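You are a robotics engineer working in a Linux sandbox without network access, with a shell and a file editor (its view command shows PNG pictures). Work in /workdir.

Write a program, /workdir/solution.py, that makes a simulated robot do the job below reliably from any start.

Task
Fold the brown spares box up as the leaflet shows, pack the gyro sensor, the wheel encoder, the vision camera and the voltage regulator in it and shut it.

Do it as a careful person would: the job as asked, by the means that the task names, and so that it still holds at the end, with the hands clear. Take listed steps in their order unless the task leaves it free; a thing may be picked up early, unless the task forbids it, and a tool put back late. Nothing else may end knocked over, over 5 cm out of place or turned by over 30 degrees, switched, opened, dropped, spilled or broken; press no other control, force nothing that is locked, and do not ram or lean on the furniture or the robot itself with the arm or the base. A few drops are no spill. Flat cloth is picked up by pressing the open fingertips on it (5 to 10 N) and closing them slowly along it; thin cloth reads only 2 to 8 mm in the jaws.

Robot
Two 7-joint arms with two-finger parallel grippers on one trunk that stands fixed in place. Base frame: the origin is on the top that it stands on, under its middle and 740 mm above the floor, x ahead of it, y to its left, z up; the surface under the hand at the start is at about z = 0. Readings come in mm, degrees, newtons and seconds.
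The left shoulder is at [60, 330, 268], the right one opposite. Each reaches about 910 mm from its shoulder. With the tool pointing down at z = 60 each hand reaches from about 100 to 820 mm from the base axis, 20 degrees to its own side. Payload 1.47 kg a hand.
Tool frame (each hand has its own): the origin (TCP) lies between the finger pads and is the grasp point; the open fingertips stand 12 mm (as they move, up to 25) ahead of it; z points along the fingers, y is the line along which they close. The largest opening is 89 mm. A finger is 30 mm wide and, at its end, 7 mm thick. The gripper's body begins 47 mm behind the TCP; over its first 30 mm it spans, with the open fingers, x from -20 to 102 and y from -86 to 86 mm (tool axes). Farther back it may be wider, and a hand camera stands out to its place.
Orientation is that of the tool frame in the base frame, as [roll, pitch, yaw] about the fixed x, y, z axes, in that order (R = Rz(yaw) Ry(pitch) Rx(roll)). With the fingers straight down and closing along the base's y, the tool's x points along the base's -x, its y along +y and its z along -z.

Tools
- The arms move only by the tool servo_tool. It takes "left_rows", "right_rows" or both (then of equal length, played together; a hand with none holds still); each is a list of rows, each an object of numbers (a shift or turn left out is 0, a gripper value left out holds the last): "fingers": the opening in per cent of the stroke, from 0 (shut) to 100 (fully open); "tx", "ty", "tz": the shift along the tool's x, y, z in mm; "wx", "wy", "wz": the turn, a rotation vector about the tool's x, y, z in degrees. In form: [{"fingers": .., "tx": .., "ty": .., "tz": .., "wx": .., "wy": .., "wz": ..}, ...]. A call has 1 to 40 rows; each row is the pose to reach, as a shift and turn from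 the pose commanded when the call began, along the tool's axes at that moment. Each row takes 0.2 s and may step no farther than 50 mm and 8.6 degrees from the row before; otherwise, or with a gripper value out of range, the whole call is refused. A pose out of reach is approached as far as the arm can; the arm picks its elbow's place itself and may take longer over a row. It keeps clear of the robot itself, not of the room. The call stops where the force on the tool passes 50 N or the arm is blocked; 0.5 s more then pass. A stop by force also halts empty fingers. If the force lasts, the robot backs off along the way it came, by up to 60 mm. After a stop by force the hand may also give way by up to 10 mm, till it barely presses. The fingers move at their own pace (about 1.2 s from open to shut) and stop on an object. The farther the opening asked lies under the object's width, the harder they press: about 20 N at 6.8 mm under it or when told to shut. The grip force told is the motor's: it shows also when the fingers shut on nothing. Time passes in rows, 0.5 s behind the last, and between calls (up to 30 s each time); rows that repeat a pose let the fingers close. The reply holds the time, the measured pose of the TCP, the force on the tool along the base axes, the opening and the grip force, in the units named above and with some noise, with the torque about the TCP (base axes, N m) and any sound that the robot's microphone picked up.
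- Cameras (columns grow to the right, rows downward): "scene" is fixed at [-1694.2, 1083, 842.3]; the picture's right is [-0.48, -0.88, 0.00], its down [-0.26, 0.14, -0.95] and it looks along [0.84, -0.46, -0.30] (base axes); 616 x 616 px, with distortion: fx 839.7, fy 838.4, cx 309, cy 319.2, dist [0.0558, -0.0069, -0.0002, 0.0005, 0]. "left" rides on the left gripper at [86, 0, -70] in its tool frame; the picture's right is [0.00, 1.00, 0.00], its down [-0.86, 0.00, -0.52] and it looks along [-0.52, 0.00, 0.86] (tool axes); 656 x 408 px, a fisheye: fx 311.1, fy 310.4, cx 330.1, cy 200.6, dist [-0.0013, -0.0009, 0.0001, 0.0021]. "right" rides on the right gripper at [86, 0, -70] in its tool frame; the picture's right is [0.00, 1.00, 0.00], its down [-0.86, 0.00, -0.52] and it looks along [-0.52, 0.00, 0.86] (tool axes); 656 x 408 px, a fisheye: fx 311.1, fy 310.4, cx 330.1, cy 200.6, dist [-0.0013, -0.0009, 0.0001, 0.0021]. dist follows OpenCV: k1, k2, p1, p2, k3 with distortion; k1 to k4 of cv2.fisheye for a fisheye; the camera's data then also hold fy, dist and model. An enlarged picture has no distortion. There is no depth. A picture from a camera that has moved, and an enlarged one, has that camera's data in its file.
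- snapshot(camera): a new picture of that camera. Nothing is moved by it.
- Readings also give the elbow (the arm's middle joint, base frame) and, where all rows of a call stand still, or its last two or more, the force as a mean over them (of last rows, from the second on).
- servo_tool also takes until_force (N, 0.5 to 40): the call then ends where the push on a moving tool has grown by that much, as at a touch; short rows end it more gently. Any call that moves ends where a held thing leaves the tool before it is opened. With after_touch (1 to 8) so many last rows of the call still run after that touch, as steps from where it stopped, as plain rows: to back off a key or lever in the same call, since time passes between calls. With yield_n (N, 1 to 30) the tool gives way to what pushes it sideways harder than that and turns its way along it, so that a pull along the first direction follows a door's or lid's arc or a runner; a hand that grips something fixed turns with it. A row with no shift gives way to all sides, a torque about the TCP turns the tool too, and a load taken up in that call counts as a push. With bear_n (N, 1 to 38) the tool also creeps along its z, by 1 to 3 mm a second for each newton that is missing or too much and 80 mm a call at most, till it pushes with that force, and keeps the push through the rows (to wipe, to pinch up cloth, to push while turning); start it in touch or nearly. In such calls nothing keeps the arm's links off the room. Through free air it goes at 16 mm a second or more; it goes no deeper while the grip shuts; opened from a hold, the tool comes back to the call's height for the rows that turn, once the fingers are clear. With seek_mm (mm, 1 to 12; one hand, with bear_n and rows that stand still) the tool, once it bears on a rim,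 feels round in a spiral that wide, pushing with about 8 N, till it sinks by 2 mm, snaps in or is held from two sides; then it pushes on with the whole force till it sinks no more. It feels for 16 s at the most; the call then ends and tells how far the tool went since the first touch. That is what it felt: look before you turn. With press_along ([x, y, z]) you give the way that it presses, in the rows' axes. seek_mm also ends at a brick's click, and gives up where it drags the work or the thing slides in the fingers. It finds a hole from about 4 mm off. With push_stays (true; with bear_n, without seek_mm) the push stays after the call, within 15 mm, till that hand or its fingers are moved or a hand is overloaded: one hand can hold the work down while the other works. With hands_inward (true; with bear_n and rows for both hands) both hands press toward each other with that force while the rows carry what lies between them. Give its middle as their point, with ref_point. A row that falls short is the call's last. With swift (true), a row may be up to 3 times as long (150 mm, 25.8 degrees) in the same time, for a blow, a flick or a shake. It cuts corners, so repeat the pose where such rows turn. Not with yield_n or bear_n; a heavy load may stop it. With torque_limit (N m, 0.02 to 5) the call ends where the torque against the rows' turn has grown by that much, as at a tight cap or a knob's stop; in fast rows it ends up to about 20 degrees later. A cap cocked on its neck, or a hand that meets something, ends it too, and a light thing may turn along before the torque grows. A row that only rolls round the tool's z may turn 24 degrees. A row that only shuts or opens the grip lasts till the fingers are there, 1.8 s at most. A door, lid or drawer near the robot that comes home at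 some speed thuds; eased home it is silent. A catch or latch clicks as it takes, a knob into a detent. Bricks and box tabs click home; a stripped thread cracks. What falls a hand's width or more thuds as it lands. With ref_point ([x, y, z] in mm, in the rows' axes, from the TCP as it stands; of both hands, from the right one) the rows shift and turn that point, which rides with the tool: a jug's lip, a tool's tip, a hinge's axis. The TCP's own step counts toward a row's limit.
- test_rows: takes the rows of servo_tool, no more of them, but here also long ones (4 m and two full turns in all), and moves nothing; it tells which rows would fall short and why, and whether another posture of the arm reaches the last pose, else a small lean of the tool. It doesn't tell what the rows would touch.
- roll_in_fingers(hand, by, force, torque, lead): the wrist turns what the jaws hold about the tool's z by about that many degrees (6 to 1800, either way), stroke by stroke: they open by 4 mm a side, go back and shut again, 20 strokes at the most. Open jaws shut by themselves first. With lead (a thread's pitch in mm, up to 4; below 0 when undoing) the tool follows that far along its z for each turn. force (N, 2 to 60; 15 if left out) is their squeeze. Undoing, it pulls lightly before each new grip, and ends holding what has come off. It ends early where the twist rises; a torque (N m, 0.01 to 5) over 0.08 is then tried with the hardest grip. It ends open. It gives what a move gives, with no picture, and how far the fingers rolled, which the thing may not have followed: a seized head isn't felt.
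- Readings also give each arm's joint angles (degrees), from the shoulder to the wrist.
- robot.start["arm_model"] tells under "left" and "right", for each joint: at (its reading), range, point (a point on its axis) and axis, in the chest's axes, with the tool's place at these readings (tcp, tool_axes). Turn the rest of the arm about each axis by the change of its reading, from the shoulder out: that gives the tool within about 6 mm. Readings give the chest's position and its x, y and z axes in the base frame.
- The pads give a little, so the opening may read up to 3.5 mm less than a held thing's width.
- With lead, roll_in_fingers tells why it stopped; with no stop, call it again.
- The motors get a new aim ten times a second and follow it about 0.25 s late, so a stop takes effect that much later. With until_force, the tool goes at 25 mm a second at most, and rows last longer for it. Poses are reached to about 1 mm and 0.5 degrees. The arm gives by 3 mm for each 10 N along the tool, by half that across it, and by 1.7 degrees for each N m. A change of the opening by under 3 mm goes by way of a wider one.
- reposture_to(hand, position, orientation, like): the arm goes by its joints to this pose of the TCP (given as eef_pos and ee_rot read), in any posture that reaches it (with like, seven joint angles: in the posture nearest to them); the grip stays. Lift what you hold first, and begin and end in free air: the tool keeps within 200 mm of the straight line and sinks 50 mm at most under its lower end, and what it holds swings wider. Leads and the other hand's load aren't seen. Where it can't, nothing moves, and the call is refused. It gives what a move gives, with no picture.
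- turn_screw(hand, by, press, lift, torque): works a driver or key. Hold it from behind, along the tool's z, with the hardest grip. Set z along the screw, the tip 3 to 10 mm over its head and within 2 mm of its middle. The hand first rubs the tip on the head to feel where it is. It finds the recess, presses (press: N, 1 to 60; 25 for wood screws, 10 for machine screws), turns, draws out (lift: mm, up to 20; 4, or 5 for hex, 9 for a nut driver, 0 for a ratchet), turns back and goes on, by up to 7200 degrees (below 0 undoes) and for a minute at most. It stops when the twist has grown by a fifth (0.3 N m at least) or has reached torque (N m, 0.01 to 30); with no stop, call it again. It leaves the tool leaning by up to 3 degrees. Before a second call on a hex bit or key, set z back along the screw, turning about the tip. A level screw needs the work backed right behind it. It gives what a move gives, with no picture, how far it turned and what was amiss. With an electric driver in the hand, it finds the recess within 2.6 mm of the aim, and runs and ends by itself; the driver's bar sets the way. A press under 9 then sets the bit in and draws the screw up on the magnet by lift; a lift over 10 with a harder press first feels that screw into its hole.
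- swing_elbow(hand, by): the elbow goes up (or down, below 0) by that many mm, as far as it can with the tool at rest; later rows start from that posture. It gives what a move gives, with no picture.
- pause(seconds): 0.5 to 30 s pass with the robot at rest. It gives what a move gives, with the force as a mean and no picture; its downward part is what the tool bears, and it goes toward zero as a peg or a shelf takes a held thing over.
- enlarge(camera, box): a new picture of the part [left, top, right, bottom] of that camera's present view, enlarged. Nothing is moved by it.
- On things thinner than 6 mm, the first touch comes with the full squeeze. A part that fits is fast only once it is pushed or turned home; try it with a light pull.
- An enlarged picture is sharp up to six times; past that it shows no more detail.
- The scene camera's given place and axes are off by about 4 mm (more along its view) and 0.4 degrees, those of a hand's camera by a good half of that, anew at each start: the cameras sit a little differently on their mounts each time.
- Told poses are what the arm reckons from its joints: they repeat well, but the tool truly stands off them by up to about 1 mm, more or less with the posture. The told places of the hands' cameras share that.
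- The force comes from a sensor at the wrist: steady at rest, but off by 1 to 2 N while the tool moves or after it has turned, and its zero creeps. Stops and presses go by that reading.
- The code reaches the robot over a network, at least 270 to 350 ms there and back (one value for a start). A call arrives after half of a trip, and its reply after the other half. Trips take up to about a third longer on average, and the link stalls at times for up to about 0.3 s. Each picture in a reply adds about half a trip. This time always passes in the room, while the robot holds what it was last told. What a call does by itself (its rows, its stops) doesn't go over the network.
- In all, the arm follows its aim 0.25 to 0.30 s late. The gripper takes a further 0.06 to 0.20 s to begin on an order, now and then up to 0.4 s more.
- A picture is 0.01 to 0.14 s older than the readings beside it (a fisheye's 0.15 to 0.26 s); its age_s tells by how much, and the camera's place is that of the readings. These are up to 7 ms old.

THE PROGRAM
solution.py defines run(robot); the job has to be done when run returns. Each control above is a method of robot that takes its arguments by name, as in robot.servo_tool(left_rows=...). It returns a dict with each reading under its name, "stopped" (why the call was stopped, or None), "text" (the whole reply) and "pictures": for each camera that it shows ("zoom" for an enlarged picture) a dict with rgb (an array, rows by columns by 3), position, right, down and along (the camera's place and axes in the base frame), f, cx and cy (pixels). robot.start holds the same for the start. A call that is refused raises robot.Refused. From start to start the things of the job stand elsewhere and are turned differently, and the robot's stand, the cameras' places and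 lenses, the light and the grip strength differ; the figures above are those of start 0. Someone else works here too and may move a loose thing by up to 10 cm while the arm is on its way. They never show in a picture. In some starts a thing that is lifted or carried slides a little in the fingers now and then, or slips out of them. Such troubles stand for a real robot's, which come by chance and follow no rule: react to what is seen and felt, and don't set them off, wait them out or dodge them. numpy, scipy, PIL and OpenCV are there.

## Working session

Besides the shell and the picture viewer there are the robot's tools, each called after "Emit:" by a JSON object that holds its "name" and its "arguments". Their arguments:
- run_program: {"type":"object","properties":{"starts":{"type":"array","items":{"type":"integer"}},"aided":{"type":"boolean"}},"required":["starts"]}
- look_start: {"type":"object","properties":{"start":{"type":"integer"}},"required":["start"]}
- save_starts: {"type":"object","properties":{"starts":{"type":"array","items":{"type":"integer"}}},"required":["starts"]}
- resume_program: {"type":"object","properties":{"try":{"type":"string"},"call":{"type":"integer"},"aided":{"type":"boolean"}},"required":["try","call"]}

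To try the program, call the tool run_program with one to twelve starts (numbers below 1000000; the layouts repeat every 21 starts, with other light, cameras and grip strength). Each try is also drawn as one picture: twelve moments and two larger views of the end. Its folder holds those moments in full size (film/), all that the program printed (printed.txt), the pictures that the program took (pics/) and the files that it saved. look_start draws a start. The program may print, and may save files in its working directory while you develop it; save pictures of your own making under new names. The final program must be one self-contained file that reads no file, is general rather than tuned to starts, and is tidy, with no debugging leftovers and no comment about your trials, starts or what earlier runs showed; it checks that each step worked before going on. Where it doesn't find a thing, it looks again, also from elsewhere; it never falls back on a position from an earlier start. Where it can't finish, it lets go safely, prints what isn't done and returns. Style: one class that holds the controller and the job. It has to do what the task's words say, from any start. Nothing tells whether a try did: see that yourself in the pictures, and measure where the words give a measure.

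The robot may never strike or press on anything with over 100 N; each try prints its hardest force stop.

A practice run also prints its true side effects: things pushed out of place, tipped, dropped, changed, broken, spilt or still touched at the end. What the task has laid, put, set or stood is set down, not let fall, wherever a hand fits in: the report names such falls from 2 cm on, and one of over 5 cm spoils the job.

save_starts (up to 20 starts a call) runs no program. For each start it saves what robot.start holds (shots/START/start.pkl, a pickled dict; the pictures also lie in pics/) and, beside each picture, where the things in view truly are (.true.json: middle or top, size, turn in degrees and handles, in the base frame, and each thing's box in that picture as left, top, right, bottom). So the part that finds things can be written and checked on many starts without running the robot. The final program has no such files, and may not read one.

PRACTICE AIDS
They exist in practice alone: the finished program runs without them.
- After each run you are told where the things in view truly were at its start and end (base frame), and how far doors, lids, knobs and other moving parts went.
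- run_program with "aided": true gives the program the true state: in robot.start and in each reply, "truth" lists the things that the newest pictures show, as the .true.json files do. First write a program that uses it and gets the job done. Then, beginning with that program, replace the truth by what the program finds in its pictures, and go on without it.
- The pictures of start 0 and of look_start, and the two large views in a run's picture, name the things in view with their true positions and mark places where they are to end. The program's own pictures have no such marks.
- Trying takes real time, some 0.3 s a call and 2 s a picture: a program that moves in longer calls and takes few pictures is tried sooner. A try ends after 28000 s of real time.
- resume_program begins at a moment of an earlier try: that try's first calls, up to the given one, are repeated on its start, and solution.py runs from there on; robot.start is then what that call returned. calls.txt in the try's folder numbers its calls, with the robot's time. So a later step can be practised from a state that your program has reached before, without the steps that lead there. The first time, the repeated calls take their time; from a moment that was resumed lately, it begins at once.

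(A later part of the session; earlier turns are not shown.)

```bash
cd /workdir; cat dev/mock.py; cat dev/kin.py; cat dev/cam.py; cat dev/mk.sh; cat dev/mont.py
```

```text
import sys, json, glob, pickle, inspect
import numpy as np
from scipy.spatial.transform import Rotation as Rot
import kin
from kin import fk, ik, follow, spheres, gap, MAST, col
import prog
def truth(s):
    T={}
    for f in glob.glob(f'/workdir/shots/{s}/pics/*.true.json'):
        for t in json.load(open(f))['things']: T[t['name']]=t
    return T
LEAF=[(s,truth(s)['leaflet']) for s in range(21) if 'leaflet' in truth(s)]
def leaf(S):
    best=(999,0)
    for s,t in LEAF:
        a=np.radians(t['yaw']); w=np.array([np.cos(a),np.sin(a),0]); n=np.array([-np.sin(a),np.cos(a),0]); n*=np.sign(n[0])
        o=np.array([*t['centre'][:2],0])-96.5*n; e=n*np.sin(.44)+np.array([0,0,np.cos(.44)])
        d=S[:,:3]-o; c=np.clip(d@w,-210,210)[:,None]*w+np.clip(d@e,0,293)[:,None]*e
        best=min(best,((np.linalg.norm(d-c,axis=1)-S[:,3]).min(),s))
    return best
class Robot:
    class Refused(Exception): pass
    def __init__(s,n):
        r=pickle.load(open(f'/workdir/shots/{n}/start.pkl','rb')); s.q={h:np.array(r[h+'_joint angles']) for h in('left','right')}; s.w={h:89 for h in s.q}
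        s.cmd={h:fk(h,s.q[h])[:2] for h in s.q}; s.t=0; s.start=s.reply(); s.log={}; s.leaf='leaflet' in truth(n)
    def reply(s):
        r=dict(stopped=None,text='',time=s.t)
        for h in s.q:
            r[h+'_eef_pos']=s.cmd[h][0]; r[h+'_ee_rot']=Rot.from_matrix(s.cmd[h][1]).as_euler('xyz',degrees=True); r[h+'_gripper_width']=s.w[h]; r[h+'_wrist_force']=np.zeros(3); r[h+'_joint angles']=s.q[h]
        return r
    def note(s,k,v,h,extra=''):
        if v<s.log.get(k,(1e9,))[0]:
            ln=[f.lineno for f in inspect.stack(0) if f.filename.endswith('prog.py') and f.function not in('move','move_both','travel','<lambda>')]
            p,R=s.cmd[h]; s.log[k]=(v,'%s@%s L%s%s'%(h[0],np.round(p+25*R[:,2]).astype(int).tolist(),'/'.join(map(str,ln)),extra))
    def check(s,hs):
        S={h:spheres(h,s.q[h],s.w[h]) for h in s.q}; A={h:np.vstack(S[h]) for h in S}
        G=np.array([[gap(a,b) for b in S['right']] for a in S['left']]); i=np.unravel_index(G.argmin(),G.shape)
        s.note('arms',G.min()-10,hs[0],' '+'HWU'[i[0]]+'HWU'[i[1]])
        for h in hs:
            o='left' if h=='right' else 'right'; q=s.q[h]
            s.note('mast',gap(A[h],MAST)-15,h); s.note('own',gap(np.vstack(S[h][:2]),col(h))-35,h); s.note('oth',gap(A[h],col(o))-30,h)
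            p,R=s.cmd[h]; s.note('axis',min(np.hypot(*((p-R[:,2]*k)[:2]-[60,y])) for k in(60,150,247) for y in(330,-330))-185,h)
            s.note('q4',(177-q[3])*4,h); s.note('q7',170-abs(q[6]),h)
            if s.leaf and A[h][:,0].max()>230: g,n=leaf(A[h]); s.note('leaf',g,h,' s%d'%n)
    def servo_tool(s,left_rows=None,right_rows=None,**kw):
        W={h:r for h,r in(('left',left_rows),('right',right_rows)) if r}; c0=dict(s.cmd); n=len(next(iter(W.values()))); assert n<=40
        for i in range(n):
            for h in W:
                r=W[h][i]; p0,R0=c0[h]; p=p0+R0@[r['tx'],r['ty'],r['tz']]; R=R0@Rot.from_rotvec([r['wx'],r['wy'],r['wz']],degrees=True).as_matrix()
                assert np.linalg.norm(p-s.cmd[h][0])<=50 and np.degrees(Rot.from_matrix(R@s.cmd[h][1].T).magnitude())<=8.6
                s.cmd[h]=(p,R); s.w[h]=r.get('fingers',s.w[h]/.89)*.89
                q=s.q[h].copy(); q[0]+=q[2]*.1; q[2]*=.9
                s.q[h],ok=ik(h,p,R,q)
                if not ok: s.note('IK',-1,h)
            s.check(list(W))
        s.t+=n*.2+.85; return s.reply()
    def test_rows(s,**kw): return s.reply()
    def reposture_to(s,hand,position,orientation,like):
        R=Rot.from_euler('xyz',orientation,degrees=True).as_matrix(); s.cmd[hand]=(np.array(position),R); s.q[hand],ok=ik(hand,np.array(position),R,like); s.check([hand]); s.t+=2; return s.reply()
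class Job(prog.BoxPacker):
    seen=False
    def require(s,*a): pass
    def force(s,h):
        f=inspect.stack(0)[1].frame
        return np.array([0,0,f.f_locals['push']]) if f.f_code.co_name=='press' else np.r_[np.array(f.f_locals.get('out',[0,0]))*9,0]
    def pad_place(s,h,side): return super().pad_place(h,side)+np.r_[np.array(side)*12.5,0]
    def locate(s,*a,**k): return 0
    def survey(s):
        for hand in ('right','left'): s.reposture(hand,s.parking(hand))
        t=truth(N)['brown spares box']; s.lid_side=1 if abs(t['yaw'])<90 else -1; s.box=np.array([*t['centre'][:2],(t['yaw']+90)%180-90])
        if s.lid_side>0: s.front,s.back='right','left'
if __name__=='__main__':
    N=int(sys.argv[1]); r=Robot(N); j=Job(r); only=sys.argv[2:]
    for name,step in j.steps():
        if name.startswith('pack'): continue
        r.log={}; step()
        if not only or any(o in name for o in only):
            print('%s t=%d'%(name,r.t))
            for k,(v,t) in r.log.items():
                if v<12: print('    %s %d %s'%(k,v,t))
import numpy as np, pickle
from scipy.spatial.transform import Rotation as Rot
from base import frame,unit,rot
M=pickle.load(open('/workdir/shots/0/start.pkl','rb'))['arm_model']
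for h in M: M[h]={k:np.array(v,float) for k,v in M[h].items()}
def rod(a,t):
    K=np.array([[0,-a[2],a[1]],[a[2],0,-a[0]],[-a[1],a[0],0]]); return np.eye(3)+np.sin(t)*K+(1-np.cos(t))*K@K
def fk(h,q):
    m=M[h]; R=np.eye(3); t=np.array([0,0,268.]); P=[];A=[]
    for i in range(7):
        a=m['axis'][i]; p=m['point'][i]; P.append(R@p+t); A.append(R@a)
        Ri=rod(a,np.radians(q[i]-m['at'][i])); t=t+R@(p-Ri@p); R=R@Ri
    return R@m['tcp']+t,R@m['tool_axes'].T,np.array(P),np.array(A)
def ik(h,p,R,q,n=60):
    q=np.array(q,float); rg=M[h]['range']
    for _ in range(n):
        t,Rt,P,A=fk(h,q); e=np.r_[(p-t)/300,Rot.from_matrix(R@Rt.T).as_rotvec()]
        if np.abs(e).max()<1e-3: break
        J=np.vstack([np.cross(A,t-P).T/300,A.T]); dq=np.degrees(J.T@np.linalg.solve(J@J.T+1e-3*np.eye(6),e))
        q=np.clip(q+dq*min(1,15/np.abs(dq).max()),rg[:,0],rg[:,1])
    return q,np.abs(e).max()<3e-3
def follow(h,q,p,R):
    p0,R0,_,_=fk(h,q); rv=Rot.from_matrix(R0.T@R).as_rotvec(); n=int(max(np.linalg.norm(p-p0)/20,np.linalg.norm(rv)/.1))+1; Q=[]
    for i in range(1,n+1):
        q,ok=ik(h,p0+(p-p0)*i/n,R0@Rot.from_rotvec(rv*i/n).as_matrix(),q); Q.append(q)
    return Q,ok
def line(a,b,r,n): return [np.r_[a+(b-a)*t,r] for t in np.linspace(0,1,n)]
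def hand_s(w=0):
    k=36+w*.4
    S=[(0,0,-20,18),(0,k,-55,16),(0,-k,-55,16),(90,0,-78,20),(60,0,-105,12),(-52,0,-100,20),(-52,0,-115,20)]
    for z in(-80,-105,-130): S+=[(0,20,z,36),(0,-20,z,36)]
    return np.array(S,float)
def spheres(h,q,w=0):
    t,R,P,A=fk(h,q); H=hand_s(w); H[:,:3]=H[:,:3]@R.T+t
    z=R[:,2]; a5=A[4]*np.sign(A[4]@(P[4]-P[3]))
    wr=line(t-160*z,t-250*z,40,4)+line(t-247*z,P[5],40,3)+line(P[5],P[5]-a5*200,45,5)
    up=line(P[5]-a5*200,P[5]-a5*300,45,3)+line(P[3],P[2],52,2)+line(P[2],P[1],50,6)
    return H,np.array(wr),np.array(up)
MAST=np.array(line(np.array([0,0,0]),np.array([0,0,40]),50,2)+line(np.array([-100,12,97]),np.array([66,12,97]),18,9)+line(np.array([-100,-12,97]),np.array([66,-12,97]),18,9)+line(np.array([0,0,110]),np.array([-170,0,750]),18,25))
def col(h): y=330 if h=='left' else -330; return np.array(line(np.array([60,y,20]),np.array([60,y,160]),48,5)+line(np.array([60,y,220]),np.array([60,y,268]),62,2))
def gap(A,B): return (np.linalg.norm(A[:,None,:3]-B[None,:,:3],axis=2)-A[:,None,3]-B[None,:,3]).min()
def clear(h,q,w=0,lx=330):
    H,W,U=spheres(h,q,w); al=np.vstack([H,W,U]); n=np.array([-np.cos(.44),0,np.sin(.44)])
    low=al[(al[:,2]<265+al[:,3])&(al[:,1]<170)]
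    o='left' if h=='right' else 'right'
    return dict(mast=gap(al,MAST),own=gap(np.vstack([H,W]),col(h)),oth=gap(al,col(o)),leaf=((low[:,:3]-[lx,0,0])@n-low[:,3]).min() if len(low) else 999)
def fmt(c): return ' '.join('%s=%d'%kv for kv in c.items())
def home(h,p,R):
    y=330 if h=='left' else -330; s=-1 if h=='left' else 1
    w=p-247*R[:,2]; az=np.degrees(np.arctan2(w[1]-y,w[0]-60)); xa=np.degrees(np.arctan2(R[1,0],R[0,0]))
    return ik(h,p,R,[s*az,0,0,140,0,40,np.clip(s*((az-xa+180)%360-180),-170,170)])
def tip(p,z,x,a=25):
    R=frame(z,x); return np.array(p,float)-a*R[:,2],R
def both(ql,qr,wl=0,wr=0):
    A=spheres('left',ql,wl);B=spheres('right',qr,wr)
    G=np.array([[gap(a,b) for b in B] for a in A]); i=np.unravel_index(G.argmin(),G.shape)
    return '%d(%s%s)'%(G.min(),'HWU'[i[0]],'HWU'[i[1]])
import numpy as np, cv2, pickle, json
from PIL import Image
def load(f):
    if f.endswith('.pkl'): return pickle.load(open(f,'rb'))
    p=json.load(open(f[:-4]+'.json'))
    p={k:(np.array(v) if isinstance(v,list) else v) for k,v in p.items()}; p['rgb']=np.array(Image.open(f).convert('RGB')); return p
def project(p,P):
    d=np.asarray(P,float)-p['position']; x,y,z=d@p['right'],d@p['down'],d@p['along']
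    m=p.get('model'); k=p.get('dist')
    if m=='fisheye':
        r=np.hypot(x,y)+1e-9; t=np.arctan2(r,z); t2=t*t; s=t*(1+t2*(k[0]+t2*(k[1]+t2*(k[2]+t2*k[3]))))/r; a,b=x*s,y*s
    else:
        a,b=x/z,y/z
        if m=='radial':
            r2=a*a+b*b; s=1+r2*(k[0]+r2*(k[1]+r2*k[4])); a,b=a*s+2*k[2]*a*b+k[3]*(r2+2*a*a),b*s+k[2]*(r2+2*b*b)+2*k[3]*a*b
    return np.stack([p['cx']+p['f']*a,p['cy']+p.get('fy',p['f'])*b],-1)
def ortho(p,c,yaw,ur,vr,z,s=2):
    u,v=np.meshgrid(np.arange(ur[0],ur[1],1/s),np.arange(vr[1],vr[0],-1/s)); a=np.radians(yaw)
    P=np.stack([c[0]+u*np.cos(a)-v*np.sin(a),c[1]+u*np.sin(a)+v*np.cos(a),0*u+z],-1)
    q=project(p,P).astype(np.float32); return cv2.remap(p['rgb'],q[...,0],q[...,1],cv2.INTER_CUBIC)
def grid(im,ur,vr,s,step=20):
    im=im.copy(); o=im.copy()
    for u in range(int(np.ceil(ur[0]/step))*step,ur[1],step):
        x=int((u-ur[0])*s); cv2.line(o,(x,0),(x,im.shape[0]),(0,0,255),1)
    for v in range(int(np.ceil(vr[0]/step))*step,vr[1],step):
        y=int((vr[1]-v)*s); cv2.line(o,(0,y),(im.shape[1],y),(0,0,255),1)
    im=cv2.addWeighted(im,.75,o,.25,0)
    for u in range(int(np.ceil(ur[0]/step))*step,ur[1],step): cv2.putText(im,str(u),(int((u-ur[0])*s)+1,12),0,.4,(255,255,0))
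    for v in range(int(np.ceil(vr[0]/step))*step,vr[1],step): cv2.putText(im,str(v),(1,int((vr[1]-v)*s)-2),0,.4,(255,255,0))
    return im
#!/bin/bash
# usage: mk.sh < body   (builds an experiment as solution.py)
cat /workdir/dev/base.py - > /workdir/solution.py
import sys,glob
from PIL import Image, ImageDraw
# usage: mont.py cols scale files...
cols=int(sys.argv[1]); sc=float(sys.argv[2]); fs=sys.argv[3:]
ims=[Image.open(f).convert('RGB') for f in fs]; ims=[i.resize((int(i.width*sc),int(i.height*sc)),Image.LANCZOS) for i in ims]
w=max(i.width for i in ims); rows=[ims[i:i+cols] for i in range(0,len(ims),cols)]; hs=[max(i.height for i in r) for r in rows]
W=Image.new('RGB',(w*cols,sum(hs))); d=ImageDraw.Draw(W); k=0
for j,r in enumerate(rows):
    for i,im in enumerate(r):
        W.paste(im,(i*w,sum(hs[:j]))); d.text((i*w+3,sum(hs[:j])+2),'/'.join(fs[k].split('/')[-2:])[:-4],fill=(255,255,0),stroke_width=1,stroke_fill=(0,0,0)); k+=1
W.save('/tmp/a.png')
```

```bash
cd /workdir; cat dev/base.py
```

```text
import numpy as np, json, pickle
from scipy.spatial.transform import Rotation as Rot, Slerp
from PIL import Image
np.set_printoptions(precision=1,suppress=True,linewidth=200)
def unit(v):
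    v=np.asarray(v,float); return v/np.linalg.norm(v)
def frame(z,x):
    z=unit(z); x=np.asarray(x,float); x=unit(x-z*(x@z)); return np.column_stack([x,np.cross(z,x),z])
def rot(axis,deg): return Rot.from_rotvec(unit(axis)*np.radians(deg)).as_matrix()
class Dev:
    def __init__(s,robot):
        s.r=robot; s.last=robot.start; s.cmd={h:s.pose(h) for h in('left','right')}; s.n=0; s.seen={}; s.tol=22
    def pose(s,h):
        return np.array(s.last[h+'_eef_pos'],float),Rot.from_euler('xyz',s.last[h+'_ee_rot'],degrees=True).as_matrix()
    def show(s,tag=''):
        r=s.last
        x=[l for l in r['text'].split('\n') if not l.startswith(('left_','right_','chest','time','stopped','left joints','right joints'))]
        if (r['stopped'] and 'as was asked' not in r['stopped']) or x: print(tag,'t=%.1f'%r['time'],(r['stopped'] or '')[:110],x)
    def hand(s,h):
        r=s.last
        p,R=s.pose(h)
        if not hasattr(s,'c'): s.setbox([0,0],0)
        print(' %.0f'%r['time'],h[0],'tip',s.Rb.T@(p+25*R[:,2]-s.c),'F',s.Rb.T@r[h+'_wrist_force'],'w',r[h+'_gripper_width'],'q',','.join('%d'%v for v in r[h+'_joint angles']))
    def path(s,left=None,right=None,mm=30,deg=8,quiet=False,**kw):
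        "each: list of (p,R,fingers) waypoints; None keeps"
        W={h:w for h,w in(('left',left),('right',right)) if w}
        n=max(len(w) for w in W.values()); seq={h:[] for h in W}; cur={h:s.cmd[h] for h in W}
        for i in range(n):
            k=1; tg={}
            for h,w in W.items():
                p,R,f=w[i] if i<len(w) else (None,None,None)
                p=cur[h][0] if p is None else np.asarray(p,float); R=cur[h][1] if R is None else R
                rv=Rot.from_matrix(cur[h][1].T@R).as_rotvec(); tg[h]=(p,R,f,rv)
                k=max(k,int(np.ceil(np.linalg.norm(p-cur[h][0])/mm)),int(np.ceil(np.degrees(np.linalg.norm(rv))/deg)))
            for h in W:
                p,R,f,rv=tg[h]
                for j in range(1,k+1):
                    seq[h].append((cur[h][0]+(p-cur[h][0])*j/k,cur[h][1]@Rot.from_rotvec(rv*j/k).as_matrix(),f))
                cur[h]=(p,R)
        N=len(next(iter(seq.values())))
        for a in range(0,N,40):
            args={}
            for h in W:
                p0,R0=s.cmd[h]; rows=[]
                for p,R,f in seq[h][a:a+40]:
                    t=R0.T@(p-p0); w=Rot.from_matrix(R0.T@R).as_rotvec(degrees=True)
                    row=dict(zip(('tx','ty','tz','wx','wy','wz'),map(float,[*t,*w])))
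                    if f is not None: row['fingers']=float(np.clip(f/89*100,0,100))
                    rows.append(row)
                args[h+'_rows']=rows
            s.last=s.r.servo_tool(**args,**kw)
            if 'out of reach' in s.last['text']: s.show('FAIL'); s.hand('left'); s.hand('right'); raise SystemExit
            for h in W:
                s.cmd[h]=seq[h][a:a+40][-1][:2]
                e=np.linalg.norm(s.pose(h)[0]-s.cmd[h][0])
                if not kw and not s.last['stopped'] and s.tol<50: open('comp.jsonl','a').write(json.dumps([h,list(s.last[h+'_joint angles']),list(s.pose(h)[0]-s.cmd[h][0]),list(Rot.from_matrix(s.pose(h)[1]@s.cmd[h][1].T).as_rotvec()),list(s.last[h+'_wrist_force']),list(s.last[h+'_wrist_torque'])])+'\n')
                if s.last['stopped'] or e>s.tol:
                    s.cmd[h]=s.pose(h)
                    if not s.last['stopped'] or 'limit' in s.last['stopped']: s.show('FAIL'); s.hand('left'); s.hand('right'); raise Exception('%s off by %.1f'%(h,e))
            if s.last['stopped'] and 'held thing' in s.last['stopped']:
                k=a+int(s.last['stopped'].split()[3])-1
                return s.path(**{h:seq[h][k:] for h in W},mm=max(mm,20),deg=deg,quiet=quiet,**kw)
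            if s.last['stopped'] or e>s.tol: break
        if not quiet:
            s.show('path')
            for h in W: s.hand(h)
        return s.last
    def repost(s,h,p,R,like=None):
        kw={} if like is None else {'like':[float(v) for v in like]}
        s.last=s.r.reposture_to(hand=h,position=[float(v) for v in p],orientation=Rot.from_matrix(R).as_euler('xyz',degrees=True).tolist(),**kw)
        s.cmd[h]=s.pose(h); s.show('repost')
    def save(s,p,name):
        Image.fromarray(p['rgb']).save(name+'.png'); pickle.dump(p,open(name+'.pkl','wb'))
    def snap(s,cam,name):
        r=s.r.snapshot(camera=cam); s.save(r["pictures"][cam],name); s.brief(r,name); return r
    def zoom(s,cam,box,name):
        r=s.r.enlarge(camera=cam,box=[int(v) for v in box]); s.save(r['pictures']['zoom'],name); return r
    def zoom_at(s,P,rad,name):
        c=s.scene; d=np.asarray(P,float)-c['position']; z=d@c['along']
        u=c['cx']+c['f']*(d@c['right'])/z; v=c['cy']+c['f']*(d@c['down'])/z; w=min(c['f']*rad/z,300)
        u=np.clip(u,w,615-w); v=np.clip(v,w,615-w)
        r=s.zoom('scene',[u-w,v-w,u+w,v+w],name); s.truth(r); return r
    def truth(s,r):
        for t in r.get('truth') or []:
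            n=t['name']
            if n.startswith('brown') and 'inside' not in n:
                print('      T',n[17:] or 'box',t['centre'],t.get('now',''),t.get('yaw',''),t.get('tilt',''))
    def setbox(s,c,yaw):
        s.c=np.array([c[0],c[1],0.]); s.Rb=rot([0,0,1],yaw)
        if s.Rb[0,0]<0: s.Rb[:,0]*=-1
    def B(s,u,v,z): return s.c+s.Rb@np.array([u,v,z],float)
    def tip(s,p,z,x,f=None,ahead=25):
        R=frame(s.Rb@np.array(z,float),s.Rb@np.array(x,float)); return (s.B(*p)-R[:,2]*ahead,R,f)
    def look(s,name,at=(0,0,30),rad=200):
        if not hasattr(s,'scene'): s.scene=s.r.snapshot(camera='scene')['pictures']['scene']
        t=s.truth; s.truth=lambda r:None
        r=s.zoom_at(s.B(*at),rad,name); s.truth=t; s.brief(r,name); return r
    def brief(s,r,name=''):
        o=[]
        for t in r.get('truth') or []:
            n=t['name']
            if n=='brown spares box': o.insert(0,'box %s y%s t%s'%(t['centre'],t['yaw'],t['tilt']))
            elif 'now' in t and abs(t['now']-s.seen.get(n,0))>1.2 and s.seen.update({n:t['now']}) is None: o.append('%s=%.0f'%(''.join(w[0] for w in n[17:].split()).upper(),t['now']))
        print('  T',name,' '.join(o))
    def track(s,name,at=(0,0,30),rad=200):
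        r=s.look(name,at,rad)
        for t in r['truth']:
            if t['name']=='brown spares box': c,y=t['centre'],t['yaw']
        s.setbox(c,y)
    def rel(s,h,dp,f=None):
        p,R=s.cmd[h]; return (p+s.Rb@np.array(dp,float),R,f)
    def go(s,h,w):
        q,ok=home(h,w[0],w[1]); s.repost(h,w[0],w[1],q)
    def hold(s,h,p,z,x,n=28):
        p=np.array(p,float)
        s.path(**{h:[s.tip(p+[0,0,70],z,x,0),s.tip(p+[0,0,3],z,x,0)]},quiet=True)
        s.path(**{h:H},bear_n=10,push_stays=True,quiet=True); s.cmd[h]=s.pose(h)
        back=s.Rb.T@unit(np.r_[np.array([60,330 if h=='left' else -330])-s.cmd[h][0][:2],0])
        s.path(**{h:[s.rel(h,back*7)]+H},mm=2,bear_n=n,push_stays=True); s.cmd[h]=s.pose(h)
    def up(s,h,z=90):
        back=s.Rb.T@unit(np.r_[np.array([60,330 if h=='left' else -330])-s.cmd[h][0][:2],0]); s.tol=99
        s.path(**{h:[s.rel(h,-back*9+[0,0,20]),s.rel(h,-back*9+[0,0,40])]},quiet=True); s.tol=22; s.cmd[h]=s.pose(h)
        p,R=s.cmd[h]; s.path(**{h:[([p[0],p[1],z+25],R,None)]},quiet=True)
    def pad(s,p,z,x,f,out):
        w=s.tip(p,z,x,f,ahead(f)); y=w[1][:,1]; y=y*np.sign(y@(s.Rb@out)); return (w[0]-y*f/2,w[1],f)
    def F(s,h): return s.Rb.T@s.last[h+'_wrist_force']
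    def padat(s,h,out):
        p,R=s.pose(h); w=s.last[h+'_gripper_width']; y=R[:,1]*np.sign(R[:,1]@(s.Rb@out)); return s.Rb.T@(p+ahead(w)*R[:,2]+y*w/2-s.c)
    def catch(s,h,hinge,out,L,x,to=24,rad=None):
        hinge=np.array(hinge,float); out=np.array(out,float); up=np.array([0,0,1.]); rad=rad or L
        P=lambda w,**k: s.path(**{h:w},**k)
        W=lambda r,z: s.pad(hinge+out*r+up*z,-out*.105-up,x,40,out)
        P([W(L+6,70)],quiet=True)
        for k in range(3):
            P([W(L+6,8),W(L+6,2),W(L+6,-5),W(L+6,-5),W(L+1,-5),W(L-3,-5),W(L-8,-6),W(L-13,-7),W(L-13,-7)],quiet=True)
            e=s.padat(h,out)-hinge; F=s.F(h); E=e@out
            P([W(E-12+rad*(np.cos(t)-1),rad*np.sin(t)) for t in np.radians(list(np.arange(0,to+1,6))+[to])],quiet=True)
            print('  catch edge %.1f z %.1f'%(E-L,e[2]),F,s.padat(h,out)[2].round(1),s.F(h))
            if s.F(h)@out>3: break
        else: raise Exception('no catch')
        return E+.5
    def flap(s,h,hinge,out,L,x,top=146,dbg=False,reps=4):
        hinge=np.array(hinge,float); out=np.array(out,float); up=np.array([0,0,1.]); L0=L
        P=lambda w,**k: s.path(**{h:w},**k)
        zt=lambda t: -out*np.sin(np.radians(t))-up*np.cos(np.radians(t))
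        W=lambda r,z,t,f=30: s.pad(hinge+out*r+up*z,zt(t),x,f,out)
        L=s.catch(h,hinge,out,L,x); hinge=hinge+out*(L-L0); L=L0
        if dbg: s.look('s1')
        P([W(L+5,22,15),W(L+5,2,15),W(L+5,2,15)],mm=8,quiet=True)
        if dbg: s.look('s2')
        ws=[W(L-3,2,15),W(L-8,2,15),W(L-8,2,15)]
        for a in range(14,81,6):
            t=np.radians(a); ws.append(W(L*np.cos(t)-8+4*a/80,L*np.sin(t)-4-5*a/80,15,30 if a<60 else 14))
        P(ws,mm=8)
        if dbg: s.look('s3')
        r=L-8
        def over(a,f=16):
            t=np.radians(a); return W(r*np.cos(t)+1.5*np.sin(t)+(0 if f else 6),1.5+r*np.sin(t)-1.5*np.cos(t)-(0 if f else 1.5),15,f)
        P([over(a) for a in (95,110,125,125,110,95,80,65)]+[W(45,70,15,16),W(55,70,15,0),W(55,60,15,0),W(50,36,15,0)],mm=14,quiet=True)
        cor=np.zeros(3)
        for k in range(reps):
            ws=[over(a,0) for a in np.linspace(75,top,8)]
            ws=[(p+cor*max(0,i/3-4/3),R,f) for i,(p,R,f) in enumerate(ws)]
            P(ws+H,mm=14,quiet=k<reps-1); cor=cor+(over(top,0)[0]-s.pose(h)[0])
            if k==reps-1: s.snap(h,'top')
            P(ws[::-2]+[ws[0]],mm=25,quiet=True)
        P([W(25,70,15,0)],mm=20,quiet=True)
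    def front(s,h,x,stop=9):
        hinge=np.array([0,-81.5,0]); out=np.array([0,-1.,0]); up=np.array([0,0,1.])
        P=lambda w,**k: s.path(**{h:w},**k)
        zt=lambda t: -out*np.sin(np.radians(t))-up*np.cos(np.radians(t))
        W=lambda r,z,t,f=30: s.pad(hinge+out*r+up*z,zt(t),x,f,out)
        I=lambda r,z,t,f: s.pad(hinge+out*r+up*z,zt(t),x,f,-out)
        look=lambda n: s.snap(h,n); L=99.2
        s.catch(h,hinge,out,L,x,to=48,rad=58)
        ws=[W(L+7,44,20),W(L+7,2,20),W(L+7,2,20),W(L-3,2,20),W(L-9,2,20),W(L-9,2,20)]
        def A(a):
            t=np.radians(a); r=max(72,L-9-a*.6); return W(r*np.cos(t),r*np.sin(t),20)
        P(ws+[A(a) for a in range(6,103,6)],mm=10)
        P([W(30,75,20,50),W(70,70,15,50),W(75,110,10,50),I(90,110,10,0),I(90,110,10,0),I(90,64,10,0)],mm=20,quiet=True); look('fa')
        P([I(r,z,10,0) for r,z in((58,64),(43,69),(19,75),(-9,74),(-22,68),(-31,59))],mm=10); look('fb')
        P([I(-31,59,9,f) for f in range(5,51,5)]); look('fb2')
        P([I(-38,47,10,50)],mm=4); look('fc')
        P([I(-37,40,10,44),I(-36,35,10,38),I(-33,29,10,34.5)],mm=4); look('fd')
        P([I(-29,23,8,30.5),I(-25.5,20,6,27),I(-22,17.5,4,23.5)],mm=6); look('fe')
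        P([I(-18,15.5,2,19),I(-14,14.5,0,15),I(-8.5,14,0,10),I(-4,14,0,0)]+H,mm=6); look('ff')
        P([I(-18,14,0,30)]*4+[I(-18,75,0,30)]); look('fg')
    def ear(s,h,su,sv,x,top=160,a0=-50,zt=7,nudge=False):
        z=[-su*.02,0,-1]; R=frame(z,x); r=41 if sv>0 else 47; o=np.sign(R[0,1]*su)
        C=np.array([(i*a,o*b,-c) for a,b,c in((15,0,0),(15,6,0),(8,11,10)) for i in(1,-1)])@R.T
        def W(a,zz=zt):
            t=np.radians(a); e=np.array([-su*np.sin(t),sv*np.cos(t),0]); n=np.array([su*np.cos(t),sv*np.sin(t),0])
            d=-C@n; w=np.exp((d-d.max())/1.5); c=w@C/w.sum()
            if a<30: c=C[:2][np.argmin(C[:2]@e)]
            p=(r-c@e)*e+n*(1.5-c@n)
            if a<0: p=np.array([su*(1.5-60*np.sin(t)),sv*(r+8)*(1+a/200),0])
            return s.pad(np.array([su*91.5,sv*78.4,zz])+p,z,x,22-min(a,0)*.9,np.array([su,0,0]))
        P=lambda w,**k: s.path(**{h:w},**k)
        P([W(a0,70),W(a0,70),W(a0,70)],quiet=True)
        P([W(a0)],until_force=6,mm=5,quiet=True)
        P([W(a) for a in np.linspace(a0,top,14)]+H,mm=14,quiet=True)
        P([W(a) for a in np.linspace(top,70,6)]+[W(70,70)],mm=20,quiet=True)
        if nudge:
            N=lambda u,zz: s.pad(np.array([su*u,sv*40,zz]),z,x,40,np.array([su,0,0]))
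            P([N(112,70),N(112,36),N(90,36),N(90,36),N(112,36),N(112,70)],quiet=True)
    def pinch(s,h,p,z,x):
        P=lambda w,**k: s.path(**{h:w},**k)
        W=lambda zz,f: s.tip((p[0],p[1],zz),z,x,f)
        P([W(70,36),W(70,36),W(70,36),W(20,36),W(20,0)]+H,quiet=True)
    def unpinch(s,h):
        s.path(**{h:[s.rel(h,[0,0,0],30)]+H+[s.rel(h,[0,0,60],30)]},quiet=True)
    def shift(s,h,c,yaw,x):
        P=lambda w,**k: s.path(**{h:w},**k)
        W=lambda z,f: s.tip((92.5,10,z),DOWN,x,f)
        P([W(70,24),W(70,24),W(20,24),W(20,0)]+H,quiet=True)
        s.setbox(c,yaw); P([W(20,0)],mm=10,deg=3); P([W(20,24)]+H+[W(80,24)],quiet=True)
def ahead(w): return -29.26+np.sqrt(55**2-(w/2-9)**2)
H=[(None,None,None)]*3
DOWN=[0,0,-1]
M={'left': {'at': [-96.84, -15.98, 78.4, 112.68, 16.63, 71.29, 155.72], 'range': [[-175.0, 175.0], [-116.0, 118.0], [-175.0, 175.0], [-3.0, 181.0], [-175.0, 175.0], [-95.0, 178.0], [-175.0, 175.0]], 'point': [[60.0, 330.0, 0.0], [60.0, 330.0, 0.0], [69.6, 249.9, 281.7], [119.5, 266.1, 284.6], [445.9, 389.4, 245.5], [445.9, 389.4, 245.5], [515.3, 420.7, 148.6]], 'axis': [[0.0, 0.0, -1.0], [-0.9929, -0.1192, 0.0], [-0.0328, 0.2734, -0.9613], [-0.3118, 0.911, 0.2697], [-0.8635, -0.3902, 0.3197], [-0.4123, 0.9111, -0.0015], [-0.0018, 0.0009, 1.0]], 'slides': [False, False, False, False, False, False, False], 'tcp': [515.6, 420.5, -1.2], 'tool_axes': [[-1.0, -0.0012, -0.0018], [-0.0012, 1.0, -0.0009], [0.0018, -0.0009, -1.0]]}, 'right': {'at': [26.74, 8.71, 13.86, 87.2, -2.09, 84.34, -139.33], 'range': [[-175.0, 175.0], [-116.0, 118.0], [-175.0, 175.0], [-3.0, 181.0], [-175.0, 175.0], [-95.0, 178.0], [-175.0, 175.0]], 'point': [[60.0, -330.0, 0.0], [60.0, -330.0, 0.0], [99.6, -310.0, 289.7], [139.0, -276.1, 281.9], [405.2, -51.2, 325.2], [405.2, -51.2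, 325.2], [462.8, -1.7, 228.2]], 'axis': [[0.0, 0.0, 1.0], [-0.45, 0.893, 0.0], [0.1353, 0.0682, 0.9885], [-0.6483, 0.7605, 0.0363], [0.7549, 0.6483, -0.0987], [-0.6515, 0.7586, 0.0], [0.0, -0.0001, -1.0]], 'slides': [False, False, False, False, False, False, False], 'tcp': [462.8, -1.7, 78.4], 'tool_axes': [[-1.0, 0.0002, 0.0], [0.0002, 1.0, -0.0001], [0.0, -0.0001, -1.0]]}}
for h in M: M[h]={k:np.array(v,float) for k,v in M[h].items()}
def rod(a,t):
    K=np.array([[0,-a[2],a[1]],[a[2],0,-a[0]],[-a[1],a[0],0]]); return np.eye(3)+np.sin(t)*K+(1-np.cos(t))*K@K
def fk(h,q):
    m=M[h]; R=np.eye(3); t=np.array([0,0,268.]); P=[];A=[]
    for i in range(7):
        a=m['axis'][i]; p=m['point'][i]; P.append(R@p+t); A.append(R@a)
        Ri=rod(a,np.radians(q[i]-m['at'][i])); t=t+R@(p-Ri@p); R=R@Ri
    return R@m['tcp']+t,R@m['tool_axes'].T,np.array(P),np.array(A)
def ik(h,p,R,q,n=60):
    q=np.array(q,float); rg=M[h]['range']
    for _ in range(n):
        t,Rt,P,A=fk(h,q); e=np.r_[(p-t)/300,Rot.from_matrix(R@Rt.T).as_rotvec()]
        if np.abs(e).max()<1e-3: break
        J=np.vstack([np.cross(A,t-P).T/300,A.T]); dq=np.degrees(J.T@np.linalg.solve(J@J.T+1e-3*np.eye(6),e))
        q=np.clip(q+dq*min(1,15/np.abs(dq).max()),rg[:,0],rg[:,1])
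    return q,np.abs(e).max()<3e-3
def home(h,p,R):
    y=330 if h=='left' else -330; s=-1 if h=='left' else 1
    w=p-247*R[:,2]; az=np.degrees(np.arctan2(w[1]-y,w[0]-60)); xa=np.degrees(np.arctan2(R[1,0],R[0,0]))
    return ik(h,p,R,[s*az,0,0,140,0,40,np.clip(s*((az-xa+180)%360-180),-170,170)])
S=lambda a:np.sin(np.radians(a)); C=lambda a:np.cos(np.radians(a))
def Q(a,b,r,d=0): return np.array([81.5+47*C(a)+r*C(a+b)-d*S(a+b),1.5+47*S(a)+r*S(a+b)+d*C(a+b)])
class Lid(Dev):
    def press(s,h,p,z,x,n=28):
        p=np.array(p,float); P=lambda w,**k: s.path(**{h:w},**k)
        P([s.tip(p+[0,0,70],z,x,0),s.tip(p+[0,0,4],z,x,0)],quiet=True)
        back=s.Rb.T@unit(np.r_[np.array([60,330 if h=='left' else -330])-s.cmd[h][0][:2],0])
        P([s.rel(h,[0,0,-4]),s.rel(h,back*n/5+[0,0,-4-n/3])]+H[:1],mm=4)
        P([s.rel(h,(s.F(h)-[0,0,n])*[.5,.5,.3])]+H[:1])
    def lift(s,h,u,x):
        out=np.array([0,1.,0]); P=lambda w,**k: s.path(**{h:w},**k)
        W=lambda v,z,t=0,f=40: s.pad((u,v,z),[0,-S(t),-C(t)],x,f,out)
        T=lambda t: s.tip((s.lu,-83+5*C(t)-20*S(t),5*S(t)+20*C(t)),[0,S(t),-C(t)],x,0)
        s.path(left=[T(7)],right=[W(335,80,35)])
        P([W(335,2,35),W(305,2,35)]+H,mm=10); s.path(left=[T(0)])
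        A=lambda a: W(*Q(0,a,174-a/20,-1.5),np.interp(a,[20,75],[35,0]))
        P([A(a) for a in range(5,86,5)]+[W(120,178),W(126,178,0,12)]+H+[W(126,160,0,12)],mm=20); s.look('l2',(0,100,80),250)
    def G(s,u,a,b,x,f=0,r=128): return s.tip((u,*Q(a,b,r)),[0,-C(a+b),-S(a+b)],x,f)
    def wing(s,h,su,a=36,roll=152,slide=False,reps=3):
        P=lambda w,**k: s.path(**{h:w},**k); v0,z0=Q(a,90-a,120)
        R=lambda ph,f=0,dz=0,r=37: s.tip((su*(86.5+r*C(ph)),v0-r*S(ph),z0+dz),DOWN,[su*C(ph),-S(ph),0],f)
        look=lambda n: s.look('w%d%s'%(su,n),(0,80,100),200)
        if not slide: P([R(0,70,90),R(0,70,90),R(0,70,5),R(0,14,5)]+H,quiet=True)
        P([R(0,14,3),R(0,14),R(0)]+H); look('a')
        for k in range(reps):
            P([R(p) for p in np.linspace(70 if k else 8,roll,12 if k else 20)]+H,quiet=k<reps-1)
            if k==reps-1: s.snap(h,'wh%d'%su)
            P([R(p) for p in np.linspace(roll,70 if k<reps-1 else 95,12)],quiet=True)
        P([R(95,35)]+H+[R(90,35),R(90,35,90)],quiet=True); s.snap(h,'whc%d'%su)
    def lidflap(s,h,u,x):
        P=lambda w,**k: s.path(**{h:w},**k)
        def K(a,A,t,f=0,r=16): v,z=Q(a,A-a,153); return s.tip((u,v-r*S(t),z+r*C(t)),[0,S(t),-C(t)],x,f)
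        look=lambda n: s.look('f'+n,(0,130,100),200)
        P([K(40,85,-20,80,60),K(40,85,-20,80),K(40,88,-20,0)]+H+H); look('a')
        P([K(40,88-73*k,-20+75*k) for k in np.linspace(0,1,14)]+H); look('b'); s.snap(h,'fbh')
        for k in range(2): P([K(40,15+20*k,55-50*k) for k in np.r_[0:1:8j,1:0:8j]]+H)
        P([K(40,15+20*k,55-30*k) for k in np.linspace(0,1,8)]+[K(40,35,25,50)]+H+[K(40,35,25,50,70)],quiet=True); look('c'); s.snap(h,'fch')
    def shut(s,h,g,u,x,skip=False):
        P=lambda w,**k: s.path(**{h:w},**k); O=lambda w,**k: s.path(**{g:w},**k)
        T=lambda v,z,t=35: s.tip((u,v,z),[0,-S(t),-C(t)],x,0)
        def Ld(r,ph,t=35): d=1.5+6*abs(S(ph-t)); return T(81.5-r*C(ph)+d*S(ph),48.5+r*S(ph)+d*C(ph),t)
        U=lambda v,z,t=42: s.tip((u,v-6*C(t),z-6*S(t)),[0,S(t),-C(t)],x,0)
        look=lambda n: s.look('s'+n,(0,20,70),170)
        if not skip:
            P([T(285,170),T(285,75),T(260,75)],quiet=True)
            P([T(127+135*C(a),12+135*S(a)) for a in np.linspace(28,88,11)],mm=15); look('a')
            P([T(138,100),T(138,8),T(112,8),T(100,20),T(92,32),T(87,36)]+H,mm=8); look('a2'); s.snap(h,'sa2h')
            P([T(92,32),T(100,20),T(112,12)],quiet=True)
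            s.unpinch(g); O([U(-95,90),U(-95,44),U(-83,44)])
        def K(a,b,r,t=35): return s.pad((u,*Q(a,b,r,-1.5-5*max(0,S(180-a-b-t)))),[0,-S(t),-C(t)],x,44,np.array([0,-1.,0]))
        P([T(135,12),T(140,38),K(50,30,12)]+H+[K(50,38,12)],mm=6); look('b0'); s.snap(h,'sbh')
        P([K(60,38,12),K(75,40,13),K(88,42,15)]+H,mm=4); look('b')
        P([K(91,48,18),K(91,55,22)]+H,mm=2); look('b2')
        P([K(90,62,29),K(90,70,36)]+H,mm=4); look('c'); s.snap(h,'sch')
        if s.F(h)[2]>8: return
        O([U(-92,44),U(-92,84),U(-78,83),U(-59,80)]+H,mm=8); look('d'); s.snap(g,'sdh')
        s.path(**{h:[K(90,75,35),K(90,81,34.5)]+H,g:[U(-61,70),U(-64,62)]+H},mm=3); look('e')
        O([U(-90,66)]); P([K(90,91,34)]+H,mm=2); look('f')
        P([s.rel(h,[0,10,40])]+H); look('f2')
        if s.seen['brown spares box lid']<80: return
        O([U(-90,140)]); O([s.tip((40,-240,200),DOWN,x,0)])
        P([T(20,110,0),T(-50,110,0),T(-50,90,0)]); P([T(-50,44,0)],until_force=10); look('f3')
        P([T(-50,120,0)]+H); look('g'); s.snap(h,'sgh'); s.last=s.r.pause(seconds=20); look('h')
```

```bash
cd /workdir; ls runs | tail -15; ls runs/052*/ ; ls shots/16 shots/16/pics; cat shots/16/pics/*scene*.true.json | head -c 3000
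```

```text
039_start16
040_start16
041_start16
042_start16
043_start16
044_start16
045_start16
046_start16
047_start16
048_start16
049_start16
050_start16
051_start16
052_start16
053_start8
calls.txt
comp.jsonl
film
film.png
pics
printed.txt
sb.pkl
sb.png
sb0.pkl
sb0.png
sb2.pkl
sb2.png
sbh.pkl
sbh.png
sc.pkl
sc.png
sch.pkl
sch.png
sd.pkl
sd.png
sdh.pkl
sdh.png
se.pkl
se.png
sf.pkl
sf.png
sf2.pkl
sf2.png
sf3.pkl
sf3.png
sg.pkl
sg.png
sgh.pkl
sgh.png
sh.pkl
sh.png
solution.py
shots/16:
pics
start.pkl

shots/16/pics:
000_left.json
000_left.png
000_left.true.json
000_right.json
000_right.png
000_right.true.json
000_scene.json
000_scene.png
000_scene.true.json
{"time_s": 0.0, "things": [{"name": "brown spares box", "centre": [165.0, -144.0, 2.0], "size": [183.0, 163.0, 3.0], "yaw": -167.0, "tilt": 0, "foot_top_z": [0.0, 3.0], "box": [271, 370, 384, 424]}, {"name": "gyro sensor", "centre": [47.0, 162.0, 17.0], "size": [44.0, 36.0, 16.0], "yaw": -100.0, "tilt": 0, "foot_top_z": [9.0, 25.0]}, {"name": "brown spares box inside", "top": [165.0, -146.0, 3.0], "size": [156.0, 126.0], "yaw": -167.0}, {"name": "wheel encoder", "centre": [119.0, 192.0, 17.0], "size": [51.0, 40.0, 16.0], "yaw": -93.0, "tilt": 0, "foot_top_z": [9.0, 25.0]}, {"name": "vision camera", "centre": [191.0, 162.0, 18.0], "size": [46.0, 34.0, 17.0], "yaw": -86.0, "tilt": 0, "foot_top_z": [9.0, 26.0], "box": [280, 323, 302, 337]}, {"name": "voltage regulator", "centre": [263.0, 198.0, 17.0], "size": [50.0, 32.0, 16.0], "yaw": -79.0, "tilt": 0, "foot_top_z": [9.0, 25.0], "box": [313, 316, 337, 331]}, {"name": "leaflet", "centre": [527.0, -124.0, 133.0], "size": [420.0, 193.0, 265.0], "yaw": -82.0, "tilt": 0, "foot_top_z": [0.0, 265.0], "box": [415, 193, 632, 446]}, {"name": "brown spares box left front ear", "centre":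 [253.0, -13.0, 2.0], "handles": [[239.0, 7.0, 2.0]], "moves": "turns", "axis": [0.97, 0.22, 0.0], "pivot": [260.0, -42.0, 2.0], "now": -0.0, "shut_open": [90.0, 0.0], "box": [323, 358, 361, 371]}, {"name": "brown spares box left side", "centre": [277.0, -118.0, 2.0], "moves": "turns", "axis": [0.22, -0.97, 0.0], "pivot": [254.0, -123.0, 2.0], "now": 0.0, "shut_open": [90.0, 0.0], "box": [337, 367, 414, 407]}, {"name": "brown spares box left back ear", "centre": [301.0, -220.0, 2.0], "handles": [[296.0, -242.0, 2.0]], "moves": "turns", "axis": [-0.97, -0.22, 0.0], "pivot": [295.0, -194.0, 2.0], "now": 0.0, "shut_open": [90.0, 0.0], "box": [385, 401, 427, 422]}, {"name": "brown spares box front wall", "centre": [141.0, -41.0, 2.0], "moves": "turns", "axis": [0.97, 0.22, 0.0], "pivot": [147.0, -64.0, 2.0], "now": -0.0, "shut_open": [90.0, 0.0], "box": [270, 361, 335, 379]}, {"name": "brown spares box wall top", "centre": [135.0, -15.0, 2.0], "moves": "turns", "axis": [0.97, 0.22, 0.0], "pivot": [136.0, -19.0, 2.0], "now": -0.0, "shut_open": [90.0, 0.0], "box": [270, 361, 321, 369]}, {"name": "brown spares box inner wall", "centre": [129.0, 11.0, 2.0], "handles": [[126.0, 25.0, 2.0]], "moves": "turns", "axis": [0.97, 0.22, 0.0], "pivot": [135.0, -12.0, 2.0], "now": 0.0, "shut_open": [90.0, 0.0], "box": [270, 353, 321, 367]}, {"name": "spares board", "centre": [155.0, 180.0, 5.0], "size": [150.0, 300.0, 9.0], "yaw": -90.0, "tilt": 0, "foot_top_z": [0.0, 9.0], "box": [269, 319, 357, 347]}]}
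```

```bash
cd /workdir; python dev/mont.py 2 1 shots/16/pics/000_scene.png shots/8/pics/000_scene.png shots/16/pics/000_right.png shots/8/pics/000_right.png; cd dev; time python mock.py 16
```

```text
find the blank t=4
draw the blank into reach t=15
fold the far side up t=52
    arms -52 l@[206, -113, 137] L336 HW
    mast -3 l@[91, -109, -6] L242/338
move the box t=62
    leaf 7 r@[304, -162, 20] L257/273 s1
fold the near side up t=95
    oth 11 l@[89, -127, 72] L336
fold the front ears in t=136
    arms -5 r@[243, -77, 8] L374/386 WW
    mast 5 l@[137, -65, 8] L374/382
    oth 1 l@[158, -160, 100] L189/387
    axis -10 l@[158, -162, 75] L383
    leaf -1 r@[304, -80, 7] L374/386 s1
ease the front strip t=163
    arms -58 l@[203, -39, 101] L400/408 HH
    own 5 r@[234, -176, -6] L242/403/408
    axis 6 l@[163, -145, 102] L400/408
    q4 1 r@[234, -176, -6] L242/403/408
fold the back ears in t=230
    arms 8 r@[170, -79, 8] L376/423 HH
    mast -2 r@[121, -65, 14] L374/423
    own -11 r@[141, -130, 8] L374/423
    q4 -11 r@[141, -130, 8] L374/423
    leaf -1 r@[303, -67, 7] L374/423 s1
fold and lock the front wall t=295
    arms -27 l@[185, -15, 110] L400/439 HH
    own 0 r@[226, -174, -6] L242/403/439
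    q4 -1 r@[226, -174, -6] L242/403/439
    leaf 1 r@[303, -12, 20] L253/271/438 s1
raise the back wall t=335
    arms 5 r@[253, -44, 165] L491 WH
    own 3 r@[253, -265, 83] L487
    axis 8 r@[253, -281, 26] L487
    q4 0 r@[253, -265, 83] L487
fold the far wing t=365
fold the near wing t=396
fold the flap t=422
shut the lid t=484
    own -13 l@[265, 104, 86] L558
    q4 -13 l@[265, 104, 86] L558
    leaf -2 r@[265, -108, 8] L556 s1
real	0m4.143s
user	0m4.281s
sys	0m0.052s
```

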